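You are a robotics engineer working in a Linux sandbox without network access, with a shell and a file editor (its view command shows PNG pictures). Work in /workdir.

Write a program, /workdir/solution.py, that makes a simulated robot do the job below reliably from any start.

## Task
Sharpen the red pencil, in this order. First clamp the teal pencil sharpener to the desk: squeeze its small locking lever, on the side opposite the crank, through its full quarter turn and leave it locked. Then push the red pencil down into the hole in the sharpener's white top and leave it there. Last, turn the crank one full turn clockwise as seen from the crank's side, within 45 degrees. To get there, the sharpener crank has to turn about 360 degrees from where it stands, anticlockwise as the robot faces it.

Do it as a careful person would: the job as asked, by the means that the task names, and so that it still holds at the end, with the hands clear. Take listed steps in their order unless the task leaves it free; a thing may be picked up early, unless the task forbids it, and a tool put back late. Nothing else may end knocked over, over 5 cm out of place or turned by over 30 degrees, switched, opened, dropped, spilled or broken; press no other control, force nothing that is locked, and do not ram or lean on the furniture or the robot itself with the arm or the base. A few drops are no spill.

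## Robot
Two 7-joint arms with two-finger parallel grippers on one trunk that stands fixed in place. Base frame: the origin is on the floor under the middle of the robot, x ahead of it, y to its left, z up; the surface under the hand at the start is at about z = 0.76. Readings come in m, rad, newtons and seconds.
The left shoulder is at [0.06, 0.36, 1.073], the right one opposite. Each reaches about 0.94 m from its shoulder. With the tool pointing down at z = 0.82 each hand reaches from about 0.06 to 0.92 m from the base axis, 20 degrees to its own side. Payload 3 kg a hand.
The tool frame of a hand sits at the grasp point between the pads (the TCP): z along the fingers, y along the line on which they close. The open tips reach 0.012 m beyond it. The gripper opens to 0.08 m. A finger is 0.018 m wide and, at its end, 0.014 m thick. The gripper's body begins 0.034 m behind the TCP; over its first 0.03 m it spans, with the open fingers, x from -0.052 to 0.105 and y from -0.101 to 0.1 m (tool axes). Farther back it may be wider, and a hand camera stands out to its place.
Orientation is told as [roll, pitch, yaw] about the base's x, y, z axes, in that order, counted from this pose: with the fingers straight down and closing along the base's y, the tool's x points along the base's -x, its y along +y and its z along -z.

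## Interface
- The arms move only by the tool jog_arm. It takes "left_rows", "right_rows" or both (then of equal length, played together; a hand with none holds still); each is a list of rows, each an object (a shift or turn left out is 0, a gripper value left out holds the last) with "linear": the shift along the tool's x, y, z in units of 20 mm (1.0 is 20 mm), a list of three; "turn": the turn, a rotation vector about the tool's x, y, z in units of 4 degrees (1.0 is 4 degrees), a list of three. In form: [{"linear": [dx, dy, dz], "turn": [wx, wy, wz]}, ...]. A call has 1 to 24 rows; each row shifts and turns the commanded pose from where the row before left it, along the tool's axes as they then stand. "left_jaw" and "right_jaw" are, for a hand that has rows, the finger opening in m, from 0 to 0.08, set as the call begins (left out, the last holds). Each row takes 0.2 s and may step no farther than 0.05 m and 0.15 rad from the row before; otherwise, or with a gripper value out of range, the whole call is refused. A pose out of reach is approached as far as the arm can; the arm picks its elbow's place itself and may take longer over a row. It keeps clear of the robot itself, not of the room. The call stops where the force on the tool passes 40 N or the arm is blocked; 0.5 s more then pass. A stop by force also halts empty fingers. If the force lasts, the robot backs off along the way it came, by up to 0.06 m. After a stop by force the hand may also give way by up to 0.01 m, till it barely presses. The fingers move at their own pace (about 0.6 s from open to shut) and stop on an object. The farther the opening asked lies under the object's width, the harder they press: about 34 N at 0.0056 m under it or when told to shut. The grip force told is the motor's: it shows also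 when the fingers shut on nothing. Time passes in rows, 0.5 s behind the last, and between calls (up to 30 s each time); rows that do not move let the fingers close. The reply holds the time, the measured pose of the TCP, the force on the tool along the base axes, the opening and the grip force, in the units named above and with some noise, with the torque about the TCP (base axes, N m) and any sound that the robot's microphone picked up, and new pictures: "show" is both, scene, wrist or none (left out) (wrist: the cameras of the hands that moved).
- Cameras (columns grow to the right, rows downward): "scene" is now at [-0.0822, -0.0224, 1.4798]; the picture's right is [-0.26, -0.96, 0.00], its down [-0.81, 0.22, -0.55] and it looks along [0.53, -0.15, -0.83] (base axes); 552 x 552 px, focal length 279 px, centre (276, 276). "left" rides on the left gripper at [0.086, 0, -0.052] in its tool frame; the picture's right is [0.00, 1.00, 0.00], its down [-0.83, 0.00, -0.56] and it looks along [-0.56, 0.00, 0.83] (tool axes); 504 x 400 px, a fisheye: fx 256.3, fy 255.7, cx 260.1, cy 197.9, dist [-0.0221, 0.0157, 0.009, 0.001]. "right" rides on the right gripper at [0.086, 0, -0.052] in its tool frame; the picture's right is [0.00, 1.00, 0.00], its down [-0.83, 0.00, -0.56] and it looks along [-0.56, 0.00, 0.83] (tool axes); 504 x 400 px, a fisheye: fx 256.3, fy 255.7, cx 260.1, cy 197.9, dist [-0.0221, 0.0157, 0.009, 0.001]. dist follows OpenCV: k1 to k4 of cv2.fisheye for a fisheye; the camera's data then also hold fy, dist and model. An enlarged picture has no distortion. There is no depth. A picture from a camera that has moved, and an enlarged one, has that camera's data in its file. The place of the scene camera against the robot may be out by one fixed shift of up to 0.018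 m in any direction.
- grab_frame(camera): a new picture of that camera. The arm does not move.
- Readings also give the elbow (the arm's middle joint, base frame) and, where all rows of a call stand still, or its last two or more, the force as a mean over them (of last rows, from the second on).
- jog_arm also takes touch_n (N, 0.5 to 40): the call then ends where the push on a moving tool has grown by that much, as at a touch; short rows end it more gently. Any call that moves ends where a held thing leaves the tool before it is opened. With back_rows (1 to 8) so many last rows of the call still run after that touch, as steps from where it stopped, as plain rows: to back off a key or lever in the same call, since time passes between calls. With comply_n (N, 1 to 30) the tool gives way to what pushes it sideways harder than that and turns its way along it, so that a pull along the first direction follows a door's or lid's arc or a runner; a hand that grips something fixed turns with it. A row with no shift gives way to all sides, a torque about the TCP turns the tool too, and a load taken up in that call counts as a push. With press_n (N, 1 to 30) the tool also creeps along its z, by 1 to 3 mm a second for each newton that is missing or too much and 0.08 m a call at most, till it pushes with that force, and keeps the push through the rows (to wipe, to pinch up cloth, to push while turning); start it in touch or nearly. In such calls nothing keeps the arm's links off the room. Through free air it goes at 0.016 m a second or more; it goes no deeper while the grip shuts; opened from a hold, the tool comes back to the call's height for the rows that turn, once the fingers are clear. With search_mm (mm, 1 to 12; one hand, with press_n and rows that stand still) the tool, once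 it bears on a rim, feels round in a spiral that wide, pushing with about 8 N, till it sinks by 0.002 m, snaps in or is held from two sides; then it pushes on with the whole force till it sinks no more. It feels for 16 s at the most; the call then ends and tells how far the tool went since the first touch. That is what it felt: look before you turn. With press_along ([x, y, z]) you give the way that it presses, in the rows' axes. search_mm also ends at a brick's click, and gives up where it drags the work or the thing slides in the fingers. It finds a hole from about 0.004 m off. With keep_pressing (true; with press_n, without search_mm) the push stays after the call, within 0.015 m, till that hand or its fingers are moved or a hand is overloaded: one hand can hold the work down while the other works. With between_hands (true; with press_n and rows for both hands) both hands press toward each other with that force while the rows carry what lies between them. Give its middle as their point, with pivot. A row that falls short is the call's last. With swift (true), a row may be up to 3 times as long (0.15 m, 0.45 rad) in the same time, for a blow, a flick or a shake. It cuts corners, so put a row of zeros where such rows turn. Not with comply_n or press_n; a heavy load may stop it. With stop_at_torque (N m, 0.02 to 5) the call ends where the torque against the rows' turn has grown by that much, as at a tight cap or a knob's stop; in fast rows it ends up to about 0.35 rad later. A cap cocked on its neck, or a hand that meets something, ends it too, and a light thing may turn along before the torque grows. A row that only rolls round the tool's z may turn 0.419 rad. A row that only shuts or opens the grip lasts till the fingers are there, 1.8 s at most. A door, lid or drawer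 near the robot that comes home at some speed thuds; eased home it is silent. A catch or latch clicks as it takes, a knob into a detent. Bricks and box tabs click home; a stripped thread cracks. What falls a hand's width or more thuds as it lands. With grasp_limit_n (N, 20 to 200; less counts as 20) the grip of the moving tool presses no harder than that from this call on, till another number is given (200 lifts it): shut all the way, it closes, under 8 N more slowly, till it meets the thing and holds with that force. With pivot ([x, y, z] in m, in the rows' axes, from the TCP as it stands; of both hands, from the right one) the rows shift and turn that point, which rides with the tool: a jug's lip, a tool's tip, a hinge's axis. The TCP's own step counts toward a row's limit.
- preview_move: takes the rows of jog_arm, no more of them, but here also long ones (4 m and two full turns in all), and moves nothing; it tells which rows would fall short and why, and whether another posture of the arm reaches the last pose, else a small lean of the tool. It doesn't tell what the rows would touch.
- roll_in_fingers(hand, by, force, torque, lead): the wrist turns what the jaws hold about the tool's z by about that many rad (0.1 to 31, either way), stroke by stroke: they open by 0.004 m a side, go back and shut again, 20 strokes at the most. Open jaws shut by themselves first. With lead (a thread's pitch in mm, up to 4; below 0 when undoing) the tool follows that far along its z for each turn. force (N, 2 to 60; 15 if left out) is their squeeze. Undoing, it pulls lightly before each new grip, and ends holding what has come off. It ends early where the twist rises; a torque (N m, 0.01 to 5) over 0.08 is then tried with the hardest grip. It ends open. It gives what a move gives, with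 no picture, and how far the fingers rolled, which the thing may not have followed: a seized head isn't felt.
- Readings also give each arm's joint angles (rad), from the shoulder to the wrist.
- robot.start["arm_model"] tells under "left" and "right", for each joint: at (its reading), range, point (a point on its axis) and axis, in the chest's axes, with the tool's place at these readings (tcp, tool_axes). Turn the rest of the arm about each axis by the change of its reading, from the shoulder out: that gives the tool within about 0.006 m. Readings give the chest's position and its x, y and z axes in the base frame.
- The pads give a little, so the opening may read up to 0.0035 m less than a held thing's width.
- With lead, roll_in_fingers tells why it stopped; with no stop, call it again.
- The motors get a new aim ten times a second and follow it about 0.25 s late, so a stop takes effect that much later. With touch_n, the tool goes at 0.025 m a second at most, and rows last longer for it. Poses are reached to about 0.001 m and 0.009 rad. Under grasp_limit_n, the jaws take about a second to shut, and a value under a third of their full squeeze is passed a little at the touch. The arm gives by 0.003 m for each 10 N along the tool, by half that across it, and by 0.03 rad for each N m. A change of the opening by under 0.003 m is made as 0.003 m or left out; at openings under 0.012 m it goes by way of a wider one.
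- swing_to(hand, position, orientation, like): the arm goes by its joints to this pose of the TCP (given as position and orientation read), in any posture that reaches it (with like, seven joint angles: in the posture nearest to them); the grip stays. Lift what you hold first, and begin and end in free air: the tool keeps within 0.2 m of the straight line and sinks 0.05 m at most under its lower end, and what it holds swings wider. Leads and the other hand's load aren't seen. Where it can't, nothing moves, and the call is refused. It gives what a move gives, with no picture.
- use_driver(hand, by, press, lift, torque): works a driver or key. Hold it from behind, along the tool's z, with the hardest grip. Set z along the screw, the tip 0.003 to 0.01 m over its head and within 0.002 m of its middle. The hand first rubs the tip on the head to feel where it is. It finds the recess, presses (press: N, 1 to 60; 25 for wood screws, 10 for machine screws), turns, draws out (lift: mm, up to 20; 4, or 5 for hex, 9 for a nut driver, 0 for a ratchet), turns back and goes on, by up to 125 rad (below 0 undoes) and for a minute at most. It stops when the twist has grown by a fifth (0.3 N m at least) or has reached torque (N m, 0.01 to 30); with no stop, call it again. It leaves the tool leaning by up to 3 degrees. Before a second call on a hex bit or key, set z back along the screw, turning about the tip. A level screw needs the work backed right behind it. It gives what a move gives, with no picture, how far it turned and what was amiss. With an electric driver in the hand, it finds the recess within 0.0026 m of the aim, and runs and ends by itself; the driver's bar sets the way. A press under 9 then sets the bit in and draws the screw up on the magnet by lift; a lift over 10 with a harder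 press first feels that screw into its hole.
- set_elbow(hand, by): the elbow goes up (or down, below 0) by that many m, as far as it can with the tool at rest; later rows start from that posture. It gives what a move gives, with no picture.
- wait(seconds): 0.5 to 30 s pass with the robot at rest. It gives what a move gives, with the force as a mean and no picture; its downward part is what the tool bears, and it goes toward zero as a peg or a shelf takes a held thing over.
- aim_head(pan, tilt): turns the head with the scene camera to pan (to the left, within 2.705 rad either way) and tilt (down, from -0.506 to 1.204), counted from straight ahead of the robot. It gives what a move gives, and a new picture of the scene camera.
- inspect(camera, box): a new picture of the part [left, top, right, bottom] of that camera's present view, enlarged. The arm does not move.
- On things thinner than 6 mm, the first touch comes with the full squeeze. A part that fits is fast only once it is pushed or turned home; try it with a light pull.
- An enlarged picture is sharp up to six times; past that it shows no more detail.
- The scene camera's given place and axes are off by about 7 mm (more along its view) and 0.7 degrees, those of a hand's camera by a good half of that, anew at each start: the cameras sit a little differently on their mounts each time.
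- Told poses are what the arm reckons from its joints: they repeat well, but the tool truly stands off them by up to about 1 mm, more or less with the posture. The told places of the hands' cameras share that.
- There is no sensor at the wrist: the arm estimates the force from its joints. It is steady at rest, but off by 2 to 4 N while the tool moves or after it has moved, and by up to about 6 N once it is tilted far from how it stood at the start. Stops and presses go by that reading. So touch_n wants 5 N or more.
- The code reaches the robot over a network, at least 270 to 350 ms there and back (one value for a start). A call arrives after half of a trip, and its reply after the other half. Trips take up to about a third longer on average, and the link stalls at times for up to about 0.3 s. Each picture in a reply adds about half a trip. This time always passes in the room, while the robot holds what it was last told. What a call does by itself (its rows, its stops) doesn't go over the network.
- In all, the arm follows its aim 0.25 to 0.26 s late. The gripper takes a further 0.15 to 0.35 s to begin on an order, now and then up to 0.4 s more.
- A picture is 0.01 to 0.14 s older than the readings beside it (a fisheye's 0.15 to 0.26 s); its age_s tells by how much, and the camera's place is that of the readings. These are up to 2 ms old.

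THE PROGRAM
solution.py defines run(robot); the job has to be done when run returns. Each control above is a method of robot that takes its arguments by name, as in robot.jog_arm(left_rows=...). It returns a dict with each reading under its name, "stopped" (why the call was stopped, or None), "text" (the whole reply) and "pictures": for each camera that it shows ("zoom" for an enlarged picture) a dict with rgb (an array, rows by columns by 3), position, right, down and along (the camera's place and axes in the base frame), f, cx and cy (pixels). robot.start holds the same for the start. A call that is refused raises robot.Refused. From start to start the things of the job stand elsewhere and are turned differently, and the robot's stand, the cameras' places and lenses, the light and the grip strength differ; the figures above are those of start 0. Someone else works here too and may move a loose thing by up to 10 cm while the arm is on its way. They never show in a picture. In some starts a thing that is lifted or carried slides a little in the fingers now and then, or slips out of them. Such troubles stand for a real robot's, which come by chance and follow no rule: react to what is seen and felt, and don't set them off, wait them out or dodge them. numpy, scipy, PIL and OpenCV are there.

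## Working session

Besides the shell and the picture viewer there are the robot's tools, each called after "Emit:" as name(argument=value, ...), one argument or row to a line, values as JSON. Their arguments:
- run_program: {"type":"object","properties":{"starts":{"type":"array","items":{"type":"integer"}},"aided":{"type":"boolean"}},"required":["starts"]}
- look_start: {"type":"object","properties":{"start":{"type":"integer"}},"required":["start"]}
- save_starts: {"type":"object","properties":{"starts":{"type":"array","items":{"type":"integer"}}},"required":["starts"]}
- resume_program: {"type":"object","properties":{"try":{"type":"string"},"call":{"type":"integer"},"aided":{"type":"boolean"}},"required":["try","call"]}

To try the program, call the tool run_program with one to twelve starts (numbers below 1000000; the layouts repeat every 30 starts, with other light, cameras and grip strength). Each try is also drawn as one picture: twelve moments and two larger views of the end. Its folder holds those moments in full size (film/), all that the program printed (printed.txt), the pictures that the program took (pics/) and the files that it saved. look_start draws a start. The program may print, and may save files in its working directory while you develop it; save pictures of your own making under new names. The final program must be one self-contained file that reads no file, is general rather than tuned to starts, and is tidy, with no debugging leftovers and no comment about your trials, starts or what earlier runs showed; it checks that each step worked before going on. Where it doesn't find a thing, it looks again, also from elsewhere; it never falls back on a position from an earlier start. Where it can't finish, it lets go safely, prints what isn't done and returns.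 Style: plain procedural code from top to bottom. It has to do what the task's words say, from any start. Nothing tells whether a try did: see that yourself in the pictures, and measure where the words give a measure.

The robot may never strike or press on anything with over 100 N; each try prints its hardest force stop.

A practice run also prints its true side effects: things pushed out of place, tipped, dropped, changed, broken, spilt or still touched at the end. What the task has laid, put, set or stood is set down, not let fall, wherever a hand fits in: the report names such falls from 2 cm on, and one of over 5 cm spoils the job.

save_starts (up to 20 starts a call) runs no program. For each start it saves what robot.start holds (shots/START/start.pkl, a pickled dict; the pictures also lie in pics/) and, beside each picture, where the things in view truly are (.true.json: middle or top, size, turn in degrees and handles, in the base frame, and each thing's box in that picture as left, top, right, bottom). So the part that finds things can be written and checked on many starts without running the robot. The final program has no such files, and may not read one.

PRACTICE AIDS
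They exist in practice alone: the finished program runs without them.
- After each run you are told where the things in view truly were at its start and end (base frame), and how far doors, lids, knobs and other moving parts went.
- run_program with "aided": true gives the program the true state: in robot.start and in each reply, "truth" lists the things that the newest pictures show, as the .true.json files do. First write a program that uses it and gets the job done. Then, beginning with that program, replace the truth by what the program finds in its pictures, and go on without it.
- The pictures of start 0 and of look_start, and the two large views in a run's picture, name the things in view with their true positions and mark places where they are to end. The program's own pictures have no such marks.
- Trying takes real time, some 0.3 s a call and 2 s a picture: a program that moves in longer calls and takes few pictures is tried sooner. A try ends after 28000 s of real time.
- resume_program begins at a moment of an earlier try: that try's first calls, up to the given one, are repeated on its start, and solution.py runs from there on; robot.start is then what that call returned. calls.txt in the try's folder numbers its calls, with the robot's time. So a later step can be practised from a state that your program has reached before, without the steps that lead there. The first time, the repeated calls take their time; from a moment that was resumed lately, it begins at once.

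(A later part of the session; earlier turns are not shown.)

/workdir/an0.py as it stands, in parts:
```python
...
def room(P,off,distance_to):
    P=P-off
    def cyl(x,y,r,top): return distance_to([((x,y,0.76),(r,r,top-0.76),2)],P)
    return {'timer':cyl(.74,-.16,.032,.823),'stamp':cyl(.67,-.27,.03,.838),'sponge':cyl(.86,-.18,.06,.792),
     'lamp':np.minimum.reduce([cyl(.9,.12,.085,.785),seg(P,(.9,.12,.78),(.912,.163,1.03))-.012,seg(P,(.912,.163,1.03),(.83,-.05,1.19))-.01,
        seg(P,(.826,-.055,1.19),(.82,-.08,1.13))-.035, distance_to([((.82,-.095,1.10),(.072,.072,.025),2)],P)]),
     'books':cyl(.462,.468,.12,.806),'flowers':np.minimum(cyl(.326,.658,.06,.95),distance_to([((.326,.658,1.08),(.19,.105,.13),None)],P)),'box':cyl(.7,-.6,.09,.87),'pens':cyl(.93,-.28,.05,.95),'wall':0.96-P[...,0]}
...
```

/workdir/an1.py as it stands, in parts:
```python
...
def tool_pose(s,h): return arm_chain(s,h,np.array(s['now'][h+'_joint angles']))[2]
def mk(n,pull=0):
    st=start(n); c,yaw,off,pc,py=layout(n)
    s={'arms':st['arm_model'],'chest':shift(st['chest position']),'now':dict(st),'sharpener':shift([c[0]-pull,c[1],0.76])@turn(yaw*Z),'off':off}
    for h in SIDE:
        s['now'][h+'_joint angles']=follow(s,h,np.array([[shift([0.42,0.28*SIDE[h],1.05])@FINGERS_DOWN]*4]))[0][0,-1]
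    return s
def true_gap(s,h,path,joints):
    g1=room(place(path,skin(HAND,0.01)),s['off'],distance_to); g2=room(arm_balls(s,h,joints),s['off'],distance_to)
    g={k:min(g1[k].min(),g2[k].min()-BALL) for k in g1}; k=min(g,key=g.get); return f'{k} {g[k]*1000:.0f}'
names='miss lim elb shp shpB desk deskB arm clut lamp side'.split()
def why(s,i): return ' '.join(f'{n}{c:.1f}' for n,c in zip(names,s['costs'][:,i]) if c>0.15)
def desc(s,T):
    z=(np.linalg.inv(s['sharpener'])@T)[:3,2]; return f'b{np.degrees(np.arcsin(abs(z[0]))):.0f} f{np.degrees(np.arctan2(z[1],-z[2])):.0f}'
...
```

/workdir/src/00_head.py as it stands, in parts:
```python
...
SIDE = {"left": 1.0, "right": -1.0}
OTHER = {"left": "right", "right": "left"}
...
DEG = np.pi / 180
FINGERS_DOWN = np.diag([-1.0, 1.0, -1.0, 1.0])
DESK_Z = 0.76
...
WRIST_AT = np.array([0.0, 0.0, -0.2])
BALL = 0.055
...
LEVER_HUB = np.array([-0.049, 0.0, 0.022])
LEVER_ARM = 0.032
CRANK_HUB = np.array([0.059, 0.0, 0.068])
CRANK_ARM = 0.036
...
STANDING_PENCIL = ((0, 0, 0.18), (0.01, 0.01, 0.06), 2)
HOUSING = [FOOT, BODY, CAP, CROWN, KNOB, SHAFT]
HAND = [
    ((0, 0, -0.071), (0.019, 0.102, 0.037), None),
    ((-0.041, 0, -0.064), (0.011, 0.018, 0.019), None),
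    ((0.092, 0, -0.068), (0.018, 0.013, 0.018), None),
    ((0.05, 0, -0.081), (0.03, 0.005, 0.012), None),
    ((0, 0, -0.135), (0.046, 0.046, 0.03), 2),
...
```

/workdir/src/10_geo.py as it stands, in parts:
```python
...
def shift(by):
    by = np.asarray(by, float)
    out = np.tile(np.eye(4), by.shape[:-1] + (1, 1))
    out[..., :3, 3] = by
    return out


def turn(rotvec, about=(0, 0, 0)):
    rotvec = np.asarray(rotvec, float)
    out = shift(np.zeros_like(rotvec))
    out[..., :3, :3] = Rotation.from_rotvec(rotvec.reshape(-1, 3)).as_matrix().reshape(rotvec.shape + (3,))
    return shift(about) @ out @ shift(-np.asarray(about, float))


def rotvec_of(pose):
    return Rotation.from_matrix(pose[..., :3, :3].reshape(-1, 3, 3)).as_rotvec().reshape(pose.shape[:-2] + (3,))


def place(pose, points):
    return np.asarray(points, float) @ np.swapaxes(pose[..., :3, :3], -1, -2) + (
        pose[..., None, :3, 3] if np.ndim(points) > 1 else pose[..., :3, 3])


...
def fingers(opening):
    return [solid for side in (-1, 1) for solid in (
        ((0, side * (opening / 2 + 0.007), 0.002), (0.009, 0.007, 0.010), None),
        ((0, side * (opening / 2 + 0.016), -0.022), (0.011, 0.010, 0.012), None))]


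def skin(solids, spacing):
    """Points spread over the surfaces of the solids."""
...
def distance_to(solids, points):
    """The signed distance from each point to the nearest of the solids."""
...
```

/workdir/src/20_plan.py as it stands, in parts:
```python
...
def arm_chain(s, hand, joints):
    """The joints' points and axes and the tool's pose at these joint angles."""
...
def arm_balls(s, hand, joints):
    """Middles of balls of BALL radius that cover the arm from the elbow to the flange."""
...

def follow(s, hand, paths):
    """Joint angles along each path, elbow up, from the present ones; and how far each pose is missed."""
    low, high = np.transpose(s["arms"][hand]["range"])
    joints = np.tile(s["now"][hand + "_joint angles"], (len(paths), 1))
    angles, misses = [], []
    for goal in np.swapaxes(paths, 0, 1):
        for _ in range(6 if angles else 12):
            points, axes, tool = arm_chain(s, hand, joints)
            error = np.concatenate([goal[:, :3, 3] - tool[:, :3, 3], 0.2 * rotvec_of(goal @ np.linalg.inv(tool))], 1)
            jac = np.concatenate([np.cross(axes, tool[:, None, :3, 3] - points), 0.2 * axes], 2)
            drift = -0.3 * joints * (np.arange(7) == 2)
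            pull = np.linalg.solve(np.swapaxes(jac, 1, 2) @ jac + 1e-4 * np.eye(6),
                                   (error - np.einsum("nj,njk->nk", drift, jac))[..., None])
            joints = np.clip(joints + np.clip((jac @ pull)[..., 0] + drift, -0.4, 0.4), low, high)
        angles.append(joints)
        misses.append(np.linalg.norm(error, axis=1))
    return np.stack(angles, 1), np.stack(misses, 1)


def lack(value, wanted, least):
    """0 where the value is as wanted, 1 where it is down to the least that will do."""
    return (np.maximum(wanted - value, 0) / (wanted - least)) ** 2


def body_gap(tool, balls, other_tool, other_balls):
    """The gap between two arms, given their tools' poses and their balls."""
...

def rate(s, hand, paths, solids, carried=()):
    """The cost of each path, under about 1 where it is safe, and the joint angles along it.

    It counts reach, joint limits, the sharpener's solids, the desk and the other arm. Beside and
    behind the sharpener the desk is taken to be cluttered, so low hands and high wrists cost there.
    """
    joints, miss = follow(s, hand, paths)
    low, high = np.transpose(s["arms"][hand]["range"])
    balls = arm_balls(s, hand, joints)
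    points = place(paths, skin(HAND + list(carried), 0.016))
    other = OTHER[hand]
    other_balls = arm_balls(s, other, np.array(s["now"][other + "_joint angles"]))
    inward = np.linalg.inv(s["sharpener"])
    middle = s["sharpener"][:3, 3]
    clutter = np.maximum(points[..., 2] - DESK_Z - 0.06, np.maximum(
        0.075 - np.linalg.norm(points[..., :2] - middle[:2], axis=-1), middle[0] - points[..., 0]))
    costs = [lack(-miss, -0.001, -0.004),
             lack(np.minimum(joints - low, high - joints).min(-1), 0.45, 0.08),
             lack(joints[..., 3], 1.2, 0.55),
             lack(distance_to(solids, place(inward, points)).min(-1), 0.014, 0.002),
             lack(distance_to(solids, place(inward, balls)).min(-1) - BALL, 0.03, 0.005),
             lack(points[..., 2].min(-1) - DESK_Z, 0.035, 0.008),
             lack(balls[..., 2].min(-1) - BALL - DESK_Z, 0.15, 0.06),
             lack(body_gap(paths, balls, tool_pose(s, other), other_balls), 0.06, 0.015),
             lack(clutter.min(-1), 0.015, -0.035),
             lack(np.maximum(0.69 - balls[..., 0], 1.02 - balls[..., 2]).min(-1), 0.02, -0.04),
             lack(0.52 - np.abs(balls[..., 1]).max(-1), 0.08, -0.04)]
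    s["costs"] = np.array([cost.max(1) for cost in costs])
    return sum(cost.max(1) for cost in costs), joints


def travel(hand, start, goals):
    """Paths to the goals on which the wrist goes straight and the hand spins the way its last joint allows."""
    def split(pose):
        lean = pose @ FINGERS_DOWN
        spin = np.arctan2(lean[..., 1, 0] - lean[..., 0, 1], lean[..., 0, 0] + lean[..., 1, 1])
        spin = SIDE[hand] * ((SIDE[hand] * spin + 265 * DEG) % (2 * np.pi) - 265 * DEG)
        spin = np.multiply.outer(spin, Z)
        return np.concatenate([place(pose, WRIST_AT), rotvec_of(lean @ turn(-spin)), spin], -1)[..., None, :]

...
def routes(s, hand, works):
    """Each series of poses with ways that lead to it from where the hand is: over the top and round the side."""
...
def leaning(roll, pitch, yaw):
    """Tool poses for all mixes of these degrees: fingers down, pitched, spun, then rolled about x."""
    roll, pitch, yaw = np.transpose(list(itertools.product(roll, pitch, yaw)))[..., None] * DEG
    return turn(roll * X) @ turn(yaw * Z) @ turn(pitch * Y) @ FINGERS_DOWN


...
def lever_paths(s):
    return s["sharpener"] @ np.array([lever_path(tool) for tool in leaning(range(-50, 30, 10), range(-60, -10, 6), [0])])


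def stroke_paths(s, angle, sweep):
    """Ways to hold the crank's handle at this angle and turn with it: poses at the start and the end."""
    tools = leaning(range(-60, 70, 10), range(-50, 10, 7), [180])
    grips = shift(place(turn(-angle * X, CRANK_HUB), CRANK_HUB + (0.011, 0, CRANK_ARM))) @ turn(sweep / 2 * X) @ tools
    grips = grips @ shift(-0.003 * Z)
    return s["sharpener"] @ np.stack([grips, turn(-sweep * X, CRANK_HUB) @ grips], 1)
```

```bash
cd /workdir; python3 - <<'E'
import re
p='src/20_plan.py'; t=open(p).read()
a=t.index('    middle = s["sharpener"][:3, 3]\n    clutter'); b=t.index('    costs = [lack(-miss')
t=t[:a]+t[b:]
a=t.index('             lack(clutter.min'); b=t.index('    s["costs"]')
t=t[:a]+'''             lack(room_gap(s, points).min(-1), 0.04, 0.008),
             lack(room_gap(s, balls).min(-1) - BALL, 0.07, 0.015)]
'''+t[b:]
t=t.replace('''def rate(''','''def room_gap(s, points):
    """How far the points are from the things that were mapped on the desk."""
    cells = np.clip(((points - MAP_CORNER) / MAP_CELL).astype(int), 0, np.array(MAP_SHAPE) - 1)
    return s["room"][cells[..., 0], cells[..., 1], cells[..., 2]]


def rate(''')
t=t.replace('tools = leaning(range(-60, 70, 10), range(-50, 10, 7), [180])','tools = np.concatenate([leaning(range(-60, 70, 10), range(-44, 10, 6), [180]), leaning(range(-60, 70, 10), range(30, 60, 6), [0])])')
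t=t.replace('leaning(range(-50, 30, 10), range(-60, -10, 6), [0])','np.concatenate([leaning(range(-50, 40, 10), range(-54, -10, 6), [0]),leaning(range(-50, 40, 10), range(30, 70, 10), [180])])')
open(p,'w').write(t)
E
sed -i 's/^BALL = .*/BALL = 0.05\nMAP_CORNER, MAP_CELL, MAP_SHAPE = np.array([0.15, -0.75, 0.75]), 0.005, (180, 300, 120)/' src/00_head.py
cat > an2.py <<'E'
from an1 import *
names[8:]=['room','roomB']
G=np.stack(np.meshgrid(*[np.arange(n) for n in MAP_SHAPE],indexing='ij'),-1).astype(np.float32)*MAP_CELL+MAP_CORNER+MAP_CELL/2
cache={}
def mk2(n,pull=0):
    s=mk(n,pull); k=tuple(s['off'].round(2))
    if k not in cache: cache[k]=np.minimum.reduce(list(room(G,s['off'],distance_to).values())).astype(np.float32)
    s['room']=cache[k]; return s
def evalu(s):
    out=[]
    for h in SIDE:
        P=routes(s,h,lever_paths(s)); c,J=rate(s,h,P,HOUSING); i=c.argmin()
        out.append((c[i],h[0],i//(len(P)//2),'F' if i%(len(P)//2)>=72 else '',desc(s,P[i,-1]),why(s,i),true_gap(s,h,P[i],J[i])))
    o=min(out); line=f'LEV {o[0]:.1f} '+' '.join(map(str,o[1:]))
    out=[]
    for h in SIDE:
      for fl in (0,1):
        W=[]
        for k in (0,2,4,5,6,7,9):
            S=stroke_paths(s,k*30*DEG,30*DEG); S=S[117:] if fl else S[:117]
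            if k==0:
                s2=dict(s,now=dict(s['now'])); s2['now'][h+'_joint angles']=follow(s,h,travel(h,tool_pose(s,h),S[len(S)//2,:1]))[0][0,-1]
            c,J=rate(s2,h,S,HOUSING+[STANDING_PENCIL]); i=c.argmin()
            W.append((c[i],k,desc(s,S[i,0]),why(s2,i),true_gap(s,h,S[i],J[i])))
        out.append((max(W)[0],h[0]+'F'*fl,max(W)[1:],min(W,key=lambda w:float(w[4].split()[1]))[4]))
    o=min(out); return line.ljust(65)+f' CRK {o[0]:.1f} '+' '.join(map(str,o[1:]))
if __name__=='__main__':
  for n in (0,1,6,8,11,13,14,18,21,24,25,27,29):
    for pull in (0,0.035):
        s=mk2(n,pull); print(f'{n:2d} {pull:.3f} {np.degrees(rotvec_of(s["sharpener"])[2]):4.0f}',evalu(s),flush=True)
E
time python3 an2.py
```

```text
 0 0.000  -19 LEV 0.1 l 0 F b30 f10  timer 125                                  CRK 4.3 r (6, 'b26 f15', 'shpB0.7 room2.5 roomB0.9', 'timer -8') timer -15
 0 0.035  -19 LEV 0.1 l 0 F b30 f10  stamp 146                                  CRK 4.4 rF (5, 'b36 f25', 'shp0.9 shpB0.2 desk0.8 deskB0.2 room1.7 roomB0.7', 'timer -3') timer -12
 1 0.000 -169 LEV 4.9 r 1  b24 f20 elb0.3 shp0.7 room0.3 roomB3.6 lamp -34      CRK 0.5 r (5, 'b20 f15', 'shp0.4', 'stamp 51') stamp 45
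 1 0.035 -169 LEV 3.8 r 1 F b30 f20 elb0.2 room0.6 roomB2.8 lamp -24            CRK 0.6 lF (5, 'b42 f15', 'desk0.3 deskB0.2', 'stamp 99') stamp 95
 6 0.000   27 LEV 0.0 l 0 F b30 f10  timer 120                                  CRK 5.6 lF (6, 'b30 f-15', 'shp1.0 desk4.1 deskB0.4', 'lamp 66') lamp 58
 6 0.035   27 LEV 0.0 l 0 F b30 f10  timer 145                                  CRK 1.3 l (6, 'b26 f5', 'shpB0.6 desk0.5', 'lamp 48') lamp 45
 8 0.000  -81 LEV 0.1 r 1 F b30 f10  lamp 63                                    CRK 4.5 r (5, 'b26 f15', 'room4.3', 'stamp -27') stamp -28
 8 0.035  -81 LEV 0.1 r 1 F b30 f10  lamp 92                                    CRK 3.4 rF (4, 'b42 f25', 'desk0.3 deskB0.2 room2.5 roomB0.4', 'timer -12') timer -12
11 0.000 -105 LEV 0.0 l 0 F b30 f10  lamp 60                                    CRK 2.0 r (4, 'b26 f25', 'lim0.3 room1.6', 'timer 2') timer 2
11 0.035 -105 LEV 0.0 l 0 F b30 f10  lamp 80                                    CRK 0.7 r (4, 'b26 f15', 'room0.7', 'stamp 12') stamp 12
13 0.000  175 LEV 1.2 l 1  b24 f20 elb0.2 shp0.7 roomB0.2 lamp 46               CRK 0.3 l (6, 'b26 f15', 'lim0.2', 'books 192') flowers 149
13 0.035  175 LEV 0.4 l 1 F b30 f20  lamp 52                                    CRK 0.4 l (6, 'b20 f15', 'shp0.4', 'books 193') flowers 138
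14 0.000  163 LEV 3.2 l 1  b12 f20 shp2.4 roomB0.7 lamp 24                      CRK 0.4 l (5, 'b26 f15', 'lim0.2 deskB0.2', 'flowers 191') flowers 163
14 0.035  163 LEV 1.9 l 1  b24 f20 shp0.7 roomB0.9 lamp 14                      CRK 0.5 l (6, 'b20 f15', 'shp0.4', 'books 188') books 188
18 0.000  -67 LEV 0.0 r 1 F b30 f10  lamp 107                                   CRK 1.5 rF (5, 'b42 f15', 'desk0.3 deskB0.2 room0.2 roomB0.7', 'lamp 23') lamp 23
18 0.035  -67 LEV 0.1 r 1 F b30 f10  lamp 131                                   CRK 0.7 rF (5, 'b42 f15', 'desk0.3 deskB0.2 roomB0.2', 'timer 37') timer 37
21 0.000 -177 LEV 1.1 l 1 F b30 f20 elb0.2 roomB0.7 lamp 27                     CRK 0.2 r (5, 'b26 f15', 'deskB0.2', 'books 154') books 120
21 0.035 -177 LEV 0.2 l 1 F b30 f10  lamp 51                                    CRK 0.5 r (5, 'b20 f15', 'shp0.4', 'books 151') books 116
24 0.000  116 LEV 0.4 r 1 F b40 f-10 roomB0.3 lamp 42                           CRK 0.2 l (5, 'b26 f15', '', 'books 79') books 79
24 0.035  116 LEV 0.2 r 1 F b40 f-10  lamp 66                                   CRK 0.3 l (6, 'b26 f15', 'shpB0.2', 'books 64') books 64
25 0.000   36 LEV 0.0 l 0 F b30 f10  timer 45                                   CRK 5.2 lF (6, 'b30 f-5', 'elb0.3 shp2.7 desk2.0 deskB0.2', 'lamp 74') lamp 68
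25 0.035   36 LEV 0.1 l 1 F b30 f10  timer 79                                   CRK 1.1 l (6, 'b32 f5', 'elb0.3 desk0.7', 'lamp 47') lamp 47
27 0.000  -41 LEV 0.0 r 0 F b30 f10  lamp 165                                   CRK 3.7 rF (6, 'b36 f25', 'shp0.9 desk1.2 deskB0.2 room1.1 roomB0.3', 'timer 8') timer 8
27 0.035  -41 LEV 0.2 r 1 F b30 f10  lamp 192                                   CRK 1.6 rF (5, 'b36 f15', 'elb0.3 shp0.9 desk0.2', 'timer 35') timer 27
29 0.000   -1 LEV 0.1 r 0 F b30 f10  timer 130                                  CRK 10.4 l (4, 'b8 f35', 'miss0.2 elb1.3 shp2.6 shpB5.5 desk0.3 roomB0.3', 'lamp 38') lamp -3
29 0.035   -1 LEV 0.1 l 0 F b30 f10  timer 161                                  CRK 2.4 l (5, 'b20 f15', 'elb0.2 shp0.4 shpB1.5 roomB0.2', 'lamp 36') lamp 23
real	2m59.879s
user	2m31.897s
sys	0m23.536s
```

```bash
cd /workdir; python3 - <<'E'
p='src/20_plan.py'; t=open(p).read()
a=t.index('def follow('); b=t.index('def lack(')
t=t[:a]+'''def travel(hand, start, goals, steps=8):
    """Paths to the goals on which the wrist goes straight and the hand spins the way its last joint allows."""
    def split(pose):
        lean = pose @ FINGERS_DOWN
        spin = np.arctan2(lean[..., 1, 0] - lean[..., 0, 1], lean[..., 0, 0] + lean[..., 1, 1])
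        spin = np.multiply.outer(SIDE[hand] * ((SIDE[hand] * spin + 260 * DEG) % (2 * np.pi) - 260 * DEG), Z)
        return np.concatenate([place(pose, WRIST_AT), rotvec_of(lean @ turn(-spin)), spin], -1)[..., None, :]

    mix = split(start) + (split(goals) - split(start)) * np.linspace(0, 1, steps + 1)[1:, None]
    return shift(mix[..., :3]) @ turn(mix[..., 3:6]) @ turn(mix[..., 6:]) @ FINGERS_DOWN @ shift(-WRIST_AT)


def follow(s, hand, paths):
    """Joint angles along each path, elbow up, coming from the present ones; and how far each pose is missed."""
    low, high = np.transpose(s["arms"][hand]["range"])
    start = joints_of(s, hand)
    lead_in = travel(hand, arm_chain(s, hand, start)[2], paths[:, 0], 4)
    joints = np.tile(start, (len(paths), 1))
    angles, misses = [], []
    for goal in np.swapaxes(np.concatenate([lead_in, paths], 1), 0, 1):
        for _ in range(4):
            points, axes, tool = arm_chain(s, hand, joints)
            error = np.concatenate([goal[:, :3, 3] - tool[:, :3, 3], 0.2 * rotvec_of(goal @ np.linalg.inv(tool))], 1)
            jac = np.concatenate([np.cross(axes, tool[:, None, :3, 3] - points), 0.2 * axes], 2)
            drift = -0.3 * joints * (np.arange(7) == 2)
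            pull = np.linalg.solve(np.swapaxes(jac, 1, 2) @ jac + 1e-4 * np.eye(6),
                                   (error - np.einsum("nj,njk->nk", drift, jac))[..., None])
            joints = np.clip(joints + np.clip((jac @ pull)[..., 0] + drift, -0.5, 0.5), low, high)
        angles.append(joints)
        misses.append(np.linalg.norm(error, axis=1))
    return np.stack(angles[4:], 1), np.stack(misses[4:], 1)


'''+t[b:]
a=t.index('def rate('); 
t=t[:a]+'''def rate(s, hand, paths, solids, carried=()):
    """The cost of each path, under about 1 where it is roomy, and the joint angles along it.

    It counts reach, joint limits, and the gaps to the sharpener's solids, the desk, the room and the other arm.
    """
    joints, miss = follow(s, hand, paths)
    low, high = np.transpose(s["arms"][hand]["range"])
    balls = arm_balls(s, hand, joints)
    points = place(paths, skin(HAND + list(carried), 0.02)).astype(np.float32)
    other = OTHER[hand], joints_of(s, OTHER[hand])
    inward = np.linalg.inv(s["sharpener"]).astype(np.float32)
    costs = [lack(-miss, -0.001, -0.004),
             lack(np.minimum(joints - low, high - joints).min(-1), 0.45, 0.08),
             lack(joints[..., 3], 1.2, 0.6),
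             lack(distance_to(solids, place(inward, points)).min(-1), 0.012, 0.004),
             lack(distance_to(solids, place(inward, balls)).min(-1) - BALL, 0.03, 0.005),
             lack(points[..., 2].min(-1) - DESK_Z, 0.03, 0.012),
             lack(balls[..., 2].min(-1) - BALL - DESK_Z, 0.13, 0.06),
             lack(body_gap(paths, balls, arm_chain(s, *other)[2], arm_balls(s, *other)), 0.06, 0.025),
             lack(room_gap(s, points).min(-1), 0.04, 0.015),
             lack(room_gap(s, balls).min(-1) - BALL, 0.07, 0.03)]
    s["costs"] = np.array([cost.max(1) for cost in costs])
    return sum(cost.max(1) for cost in costs), joints


def best_route(s, hand, works, solids, carried=()):
    """Of these series of poses, the best with a way that leads to it: its cost, path and joint angles."""
    costs, _ = rate(s, hand, works, solids, carried)
    works = works[np.argsort(costs)[:12]]
    paths = []
    for offset in np.array([(0, 0, 0.07), (0, 0.13, 0.03), (-0.08, 0.16, 0.02), (-0.1, 0, 0.05)]) * (1, SIDE[hand], 1):
        way = travel(hand, arm_chain(s, hand, joints_of(s, hand))[2], shift(offset) @ works[:, 0])
        paths.append(np.concatenate([way] + [shift(offset * part) @ works[:, :1] for part in (2 / 3, 1 / 3)] + [works], 1))
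    paths = np.concatenate(paths)
    costs, joints = rate(s, hand, paths, solids, carried)
    best = np.argmin(costs)
    s["why"] = s["costs"][:, best]
    return costs[best], paths[best], joints[best]


def supposing(s, sharpener, hand=None, joints=None):
    """A copy of the state in which the sharpener, and maybe an arm, stand otherwise."""
    return dict(s, sharpener=sharpener, now=dict(s["now"], **({hand + "_joint angles": joints} if hand else {})))


def leaning(roll, pitch, yaw):
    """Tool poses for all mixes of these degrees: fingers down, pitched, spun, then rolled about x."""
    roll, pitch, yaw = np.transpose(list(itertools.product(roll, pitch, yaw)))[..., None] * DEG
    return turn(roll * X) @ turn(yaw * Z) @ turn(pitch * Y) @ FINGERS_DOWN


def lever_works():
    """In the sharpener's frame, for many leans: shut fingers come down beside the lever's tab and push it over."""
    works = []
    for tool in np.concatenate([leaning([-20, 0, 20], [-24, -32, -40, -50], range(-60, 61, 15)),
                                leaning([-20, 0, 20], [32, 42, 52], range(135, 226, 15))]):
        tool = tool @ shift(-0.012 * Z)
        points = place(tool, skin(fingers(0), 0.002))
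        outward = min(-0.002, 0.012 - points[:, 0].max())
        poses = []
        for angle in np.linspace(0, 90, 7) * DEG:
            local = place(turn(-angle * X), points + outward * X)
            reach = -local[(np.abs(local[:, 0]) < 0.008) & (np.abs(local[:, 2]) < 0.008), 1].min()
            poses.append(shift(LEVER_HUB + place(turn(angle * X), (outward, 0.003 + reach, LEVER_ARM))) @ tool)
        beside = shift(0.008 * Y) @ poses[0]
        works.append([shift(0.03 * Z - 0.015 * X) @ beside, beside] + poses)
    works = np.array(works)
    return works[distance_to(HOUSING, place(works, skin(HAND, 0.008))).min(axis=(1, 2)) > 0.004]


def stroke_works(angle, sweep, camera_outside):
    """In the sharpener's frame, for many leans: the hand holds the crank's handle before and after a stroke.

    The handle doesn't spin on its pin, so the hand turns with it, most of all where only friction drives it.
    """
    tools = leaning(range(-60, 61, 10), range(-38, 5, 6) if camera_outside else range(30, 61, 6), [180 * camera_outside])
    twist = sweep * abs(np.sin(angle + sweep / 2))
    ends = [shift(place(turn(-at * X, CRANK_HUB), CRANK_HUB + (0.01, 0, CRANK_ARM))) @ turn(roll * X) @ tools
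            for at, roll in ((angle, twist / 2), (angle + sweep, -twist / 2))]
    return np.stack(ends, 1) @ shift(-0.003 * Z)


def crank_choice(s):
    """The best way to turn the crank all round: its cost, the hand, and on which side the hand's camera is."""
    choices = []
    for hand, camera_outside in itertools.product(SIDE, (True, False)):
        works = [s["sharpener"] @ stroke_works(at * DEG, STROKE, camera_outside) for at in (0, 90, 150, 180, 240)]
        costs, _ = rate(s, hand, np.concatenate(works), HOUSING + [STANDING_PENCIL])
        choices.append((costs.reshape(len(works), -1).min(1).max(), hand, camera_outside))
    return min(choices)


def lever_choice(s):
    """The best way to push the lever: its cost, the hand, the path and the joint angles."""
    choices = [(hand,) + best_route(s, hand, s["sharpener"] @ s["lever works"], HOUSING) for hand in SIDE]
    hand, cost, path, joints = min(choices, key=lambda choice: choice[1])
    return cost, hand, path, joints


E
sed -i 's/^CRANK_ARM.*/&\nSTROKE = 30 * DEG/' src/00_head.py
cat > an3.py <<'E'
import sys
from an2 import *
import an1
an1.joints_of=joints_of=lambda s,h: np.array(s['now'][h+'_joint angles'])
LW=lever_works(); print(len(LW))
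for n in eval(sys.argv[1]):
    s=mk2(n); s['lever works']=LW; T0=s['sharpener']; res=[]
    t=time.time()
    for d,a in [((0,0),0)]+list(itertools.product([(-0.04,0),(-0.028,0.028),(-0.028,-0.028)],[-22,0,22])):
        s2=supposing(s,shift([*d,0])@T0@turn(a*DEG*Z))
        l=lever_choice(s2); k=crank_choice(s2)
        res.append((l[0]+k[0],f'{d} {a} L {l[0]:.1f} {l[1][0]} {true_gap(s2,l[1],l[2],l[3])} C {k[0]:.1f} {k[1][0]}{int(k[2])}'))
        if res[0][0]<1: break
    print(f'{n:2d} {np.degrees(rotvec_of(T0)[2]):4.0f}',res[0][1].ljust(45),'|',min(res)[1],f'{time.time()-t:.0f}s',flush=True)
E
(OMP_NUM_THREADS=1 python3 an3.py "range(0,30,2)" > o1.txt &  OMP_NUM_THREADS=1 python3 an3.py "range(1,30,2)" > o2.txt; wait); sort -n o1.txt o2.txt
```

```text
  File "<stdin>", line 38
    t=t[:a]+'''def rate(s, hand, paths, solids, carried=()):
            ^
SyntaxError: unterminated triple-quoted string literal (detected at line 136)
Traceback (most recent call last):
  File "/workdir/an3.py", line 5, in <module>
    LW=lever_works(); print(len(LW))
       ^^^^^^^^^^^
NameError: name 'lever_works' is not defined. Did you mean: 'lever_paths'?
Traceback (most recent call last):
  File "/workdir/an3.py", line 5, in <module>
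    LW=lever_works(); print(len(LW))
       ^^^^^^^^^^^
NameError: name 'lever_works' is not defined. Did you mean: 'lever_paths'?
```

```bash
cd /workdir; ls; ls src runs; cat src/00_head.py src/10_geo.py
```

```text
an0.py
an1.py
an2.py
an3.py
lib0.py
meas.py
meas2.py
mont.py
mp.py
o1.txt
o2.txt
pics
runs
shots
solution.py
src
start0
tab.py
v
zm.py
runs:
003_start21
003_start29
004_start29
005_start29
006_start2
006_start4
007_start4
008_start4
009_start4
010_start4

src:
00_head.py
10_geo.py
20_plan.py
"""Clamp the pencil sharpener, put the red pencil in and turn the crank once.

The sharpener's frame has its origin under the middle of its foot, x toward the
crank and z up. Poses are 4 x 4 matrices in the base frame unless said otherwise.
"""
import itertools

import cv2
import numpy as np
from scipy.optimize import least_squares
from scipy.spatial.transform import Rotation

SIDE = {"left": 1.0, "right": -1.0}
OTHER = {"left": "right", "right": "left"}
X, Y, Z = np.eye(3)
DEG = np.pi / 180
FINGERS_DOWN = np.diag([-1.0, 1.0, -1.0, 1.0])
DESK_Z = 0.76
CAMERA_AT = np.array([0.086, 0.0, -0.052])
CAMERA_DIP = 56 * DEG
WRIST_AT = np.array([0.0, 0.0, -0.2])
BALL = 0.05
MAP_CORNER, MAP_CELL, MAP_SHAPE = np.array([0.15, -0.75, 0.75]), 0.005, (180, 300, 120)

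HOLE_MOUTH = np.array([0.0, 0.0, 0.12])
HOLE_DEPTH = 0.035
LEVER_HUB = np.array([-0.049, 0.0, 0.022])
LEVER_ARM = 0.032
CRANK_HUB = np.array([0.059, 0.0, 0.068])
CRANK_ARM = 0.036
STROKE = 30 * DEG
PENCIL_LENGTH = 0.148

# Solids are given as middle, half sizes and the axis that they are round about (None for a box).
FOOT = ((0, 0, 0.003), (0.052, 0.052, 0.003), 2)
BODY = ((0, 0, 0.046), (0.031, 0.0345, 0.040), None)
CAP = ((0, 0, 0.098), (0.031, 0.031, 0.013), 2)
CROWN = ((0, 0, 0.115), (0.023, 0.023, 0.005), 2)
KNOB = ((0, -0.042, 0.032), (0.006, 0.008, 0.006), 1)
TAB = ((-0.049, 0, 0.054), (0.008, 0.003, 0.008), None)
SHAFT = ((0.038, 0, 0.068), (0.007, 0.007, 0.007), 0)
WEB = ((0.043, 0, 0.086), (0.0015, 0.005, 0.023), None)
HANDLE = ((0.059, 0, 0.104), (0.015, 0.007, 0.007), 0)
STANDING_PENCIL = ((0, 0, 0.18), (0.01, 0.01, 0.06), 2)
HOUSING = [FOOT, BODY, CAP, CROWN, KNOB, SHAFT]
HAND = [
    ((0, 0, -0.071), (0.019, 0.102, 0.037), None),
    ((-0.041, 0, -0.064), (0.011, 0.018, 0.019), None),
    ((0.092, 0, -0.068), (0.018, 0.013, 0.018), None),
    ((0.05, 0, -0.081), (0.03, 0.005, 0.012), None),
    ((0, 0, -0.135), (0.046, 0.046, 0.03), 2),
    ((0, 0, -0.127), (0.02, 0.1, 0.02), None),
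]


class Unfinished(Exception):
    """The job can't be taken any further."""


# ---------------------------------------------------------------- geometry

def unit(v):
    return v / np.linalg.norm(v, axis=-1, keepdims=True)


def shift(by):
    by = np.asarray(by, float)
    out = np.tile(np.eye(4), by.shape[:-1] + (1, 1))
    out[..., :3, 3] = by
    return out


def turn(rotvec, about=(0, 0, 0)):
    rotvec = np.asarray(rotvec, float)
    out = shift(np.zeros_like(rotvec))
    out[..., :3, :3] = Rotation.from_rotvec(rotvec.reshape(-1, 3)).as_matrix().reshape(rotvec.shape + (3,))
    return shift(about) @ out @ shift(-np.asarray(about, float))


def rotvec_of(pose):
    return Rotation.from_matrix(pose[..., :3, :3].reshape(-1, 3, 3)).as_rotvec().reshape(pose.shape[:-2] + (3,))


def place(pose, points):
    return np.asarray(points, float) @ np.swapaxes(pose[..., :3, :3], -1, -2) + (
        pose[..., None, :3, 3] if np.ndim(points) > 1 else pose[..., :3, 3])


def moved_to(pose, position):
    return shift(position - pose[..., :3, 3]) @ pose


def between(start, end, part):
    """The pose that lies the given part of the way from start to end."""
    swing = turn(rotvec_of(np.linalg.inv(start) @ end) * part)
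    return shift((end[..., :3, 3] - start[..., :3, 3]) * part) @ start @ swing


def fingers(opening):
    return [solid for side in (-1, 1) for solid in (
        ((0, side * (opening / 2 + 0.007), 0.002), (0.009, 0.007, 0.010), None),
        ((0, side * (opening / 2 + 0.016), -0.022), (0.011, 0.010, 0.012), None))]


def skin(solids, spacing):
    """Points spread over the surfaces of the solids."""
    points = []
    for middle, half, axis in solids:
        grid = np.array(list(itertools.product(*[np.linspace(-1, 1, 2 + int(2 * h / spacing)) for h in half])))
        grid = grid[np.abs(grid).max(axis=1) == 1]
        if axis is not None:
            across = np.arange(3) != axis
            grid[:, across] /= np.maximum(np.linalg.norm(grid[:, across], axis=1, keepdims=True), 1)
        points.append(grid * half + middle)
    return np.concatenate(points)


def distance_to(solids, points):
    """The signed distance from each point to the nearest of the solids."""
    nearest = np.inf
    for middle, half, axis in solids:
        off = [np.abs(points[..., k] - middle[k]) for k in range(3)]
        if axis is None:
            out = [off[k] - half[k] for k in range(3)]
        else:
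            out = [off[axis] - half[axis], np.hypot(off[axis - 1], off[axis - 2]) - half[axis - 1]]
        outside = np.sqrt(sum(np.maximum(d, 0) ** 2 for d in out))
        nearest = np.minimum(nearest, outside + np.minimum(np.maximum.reduce(out), 0))
    return nearest
```

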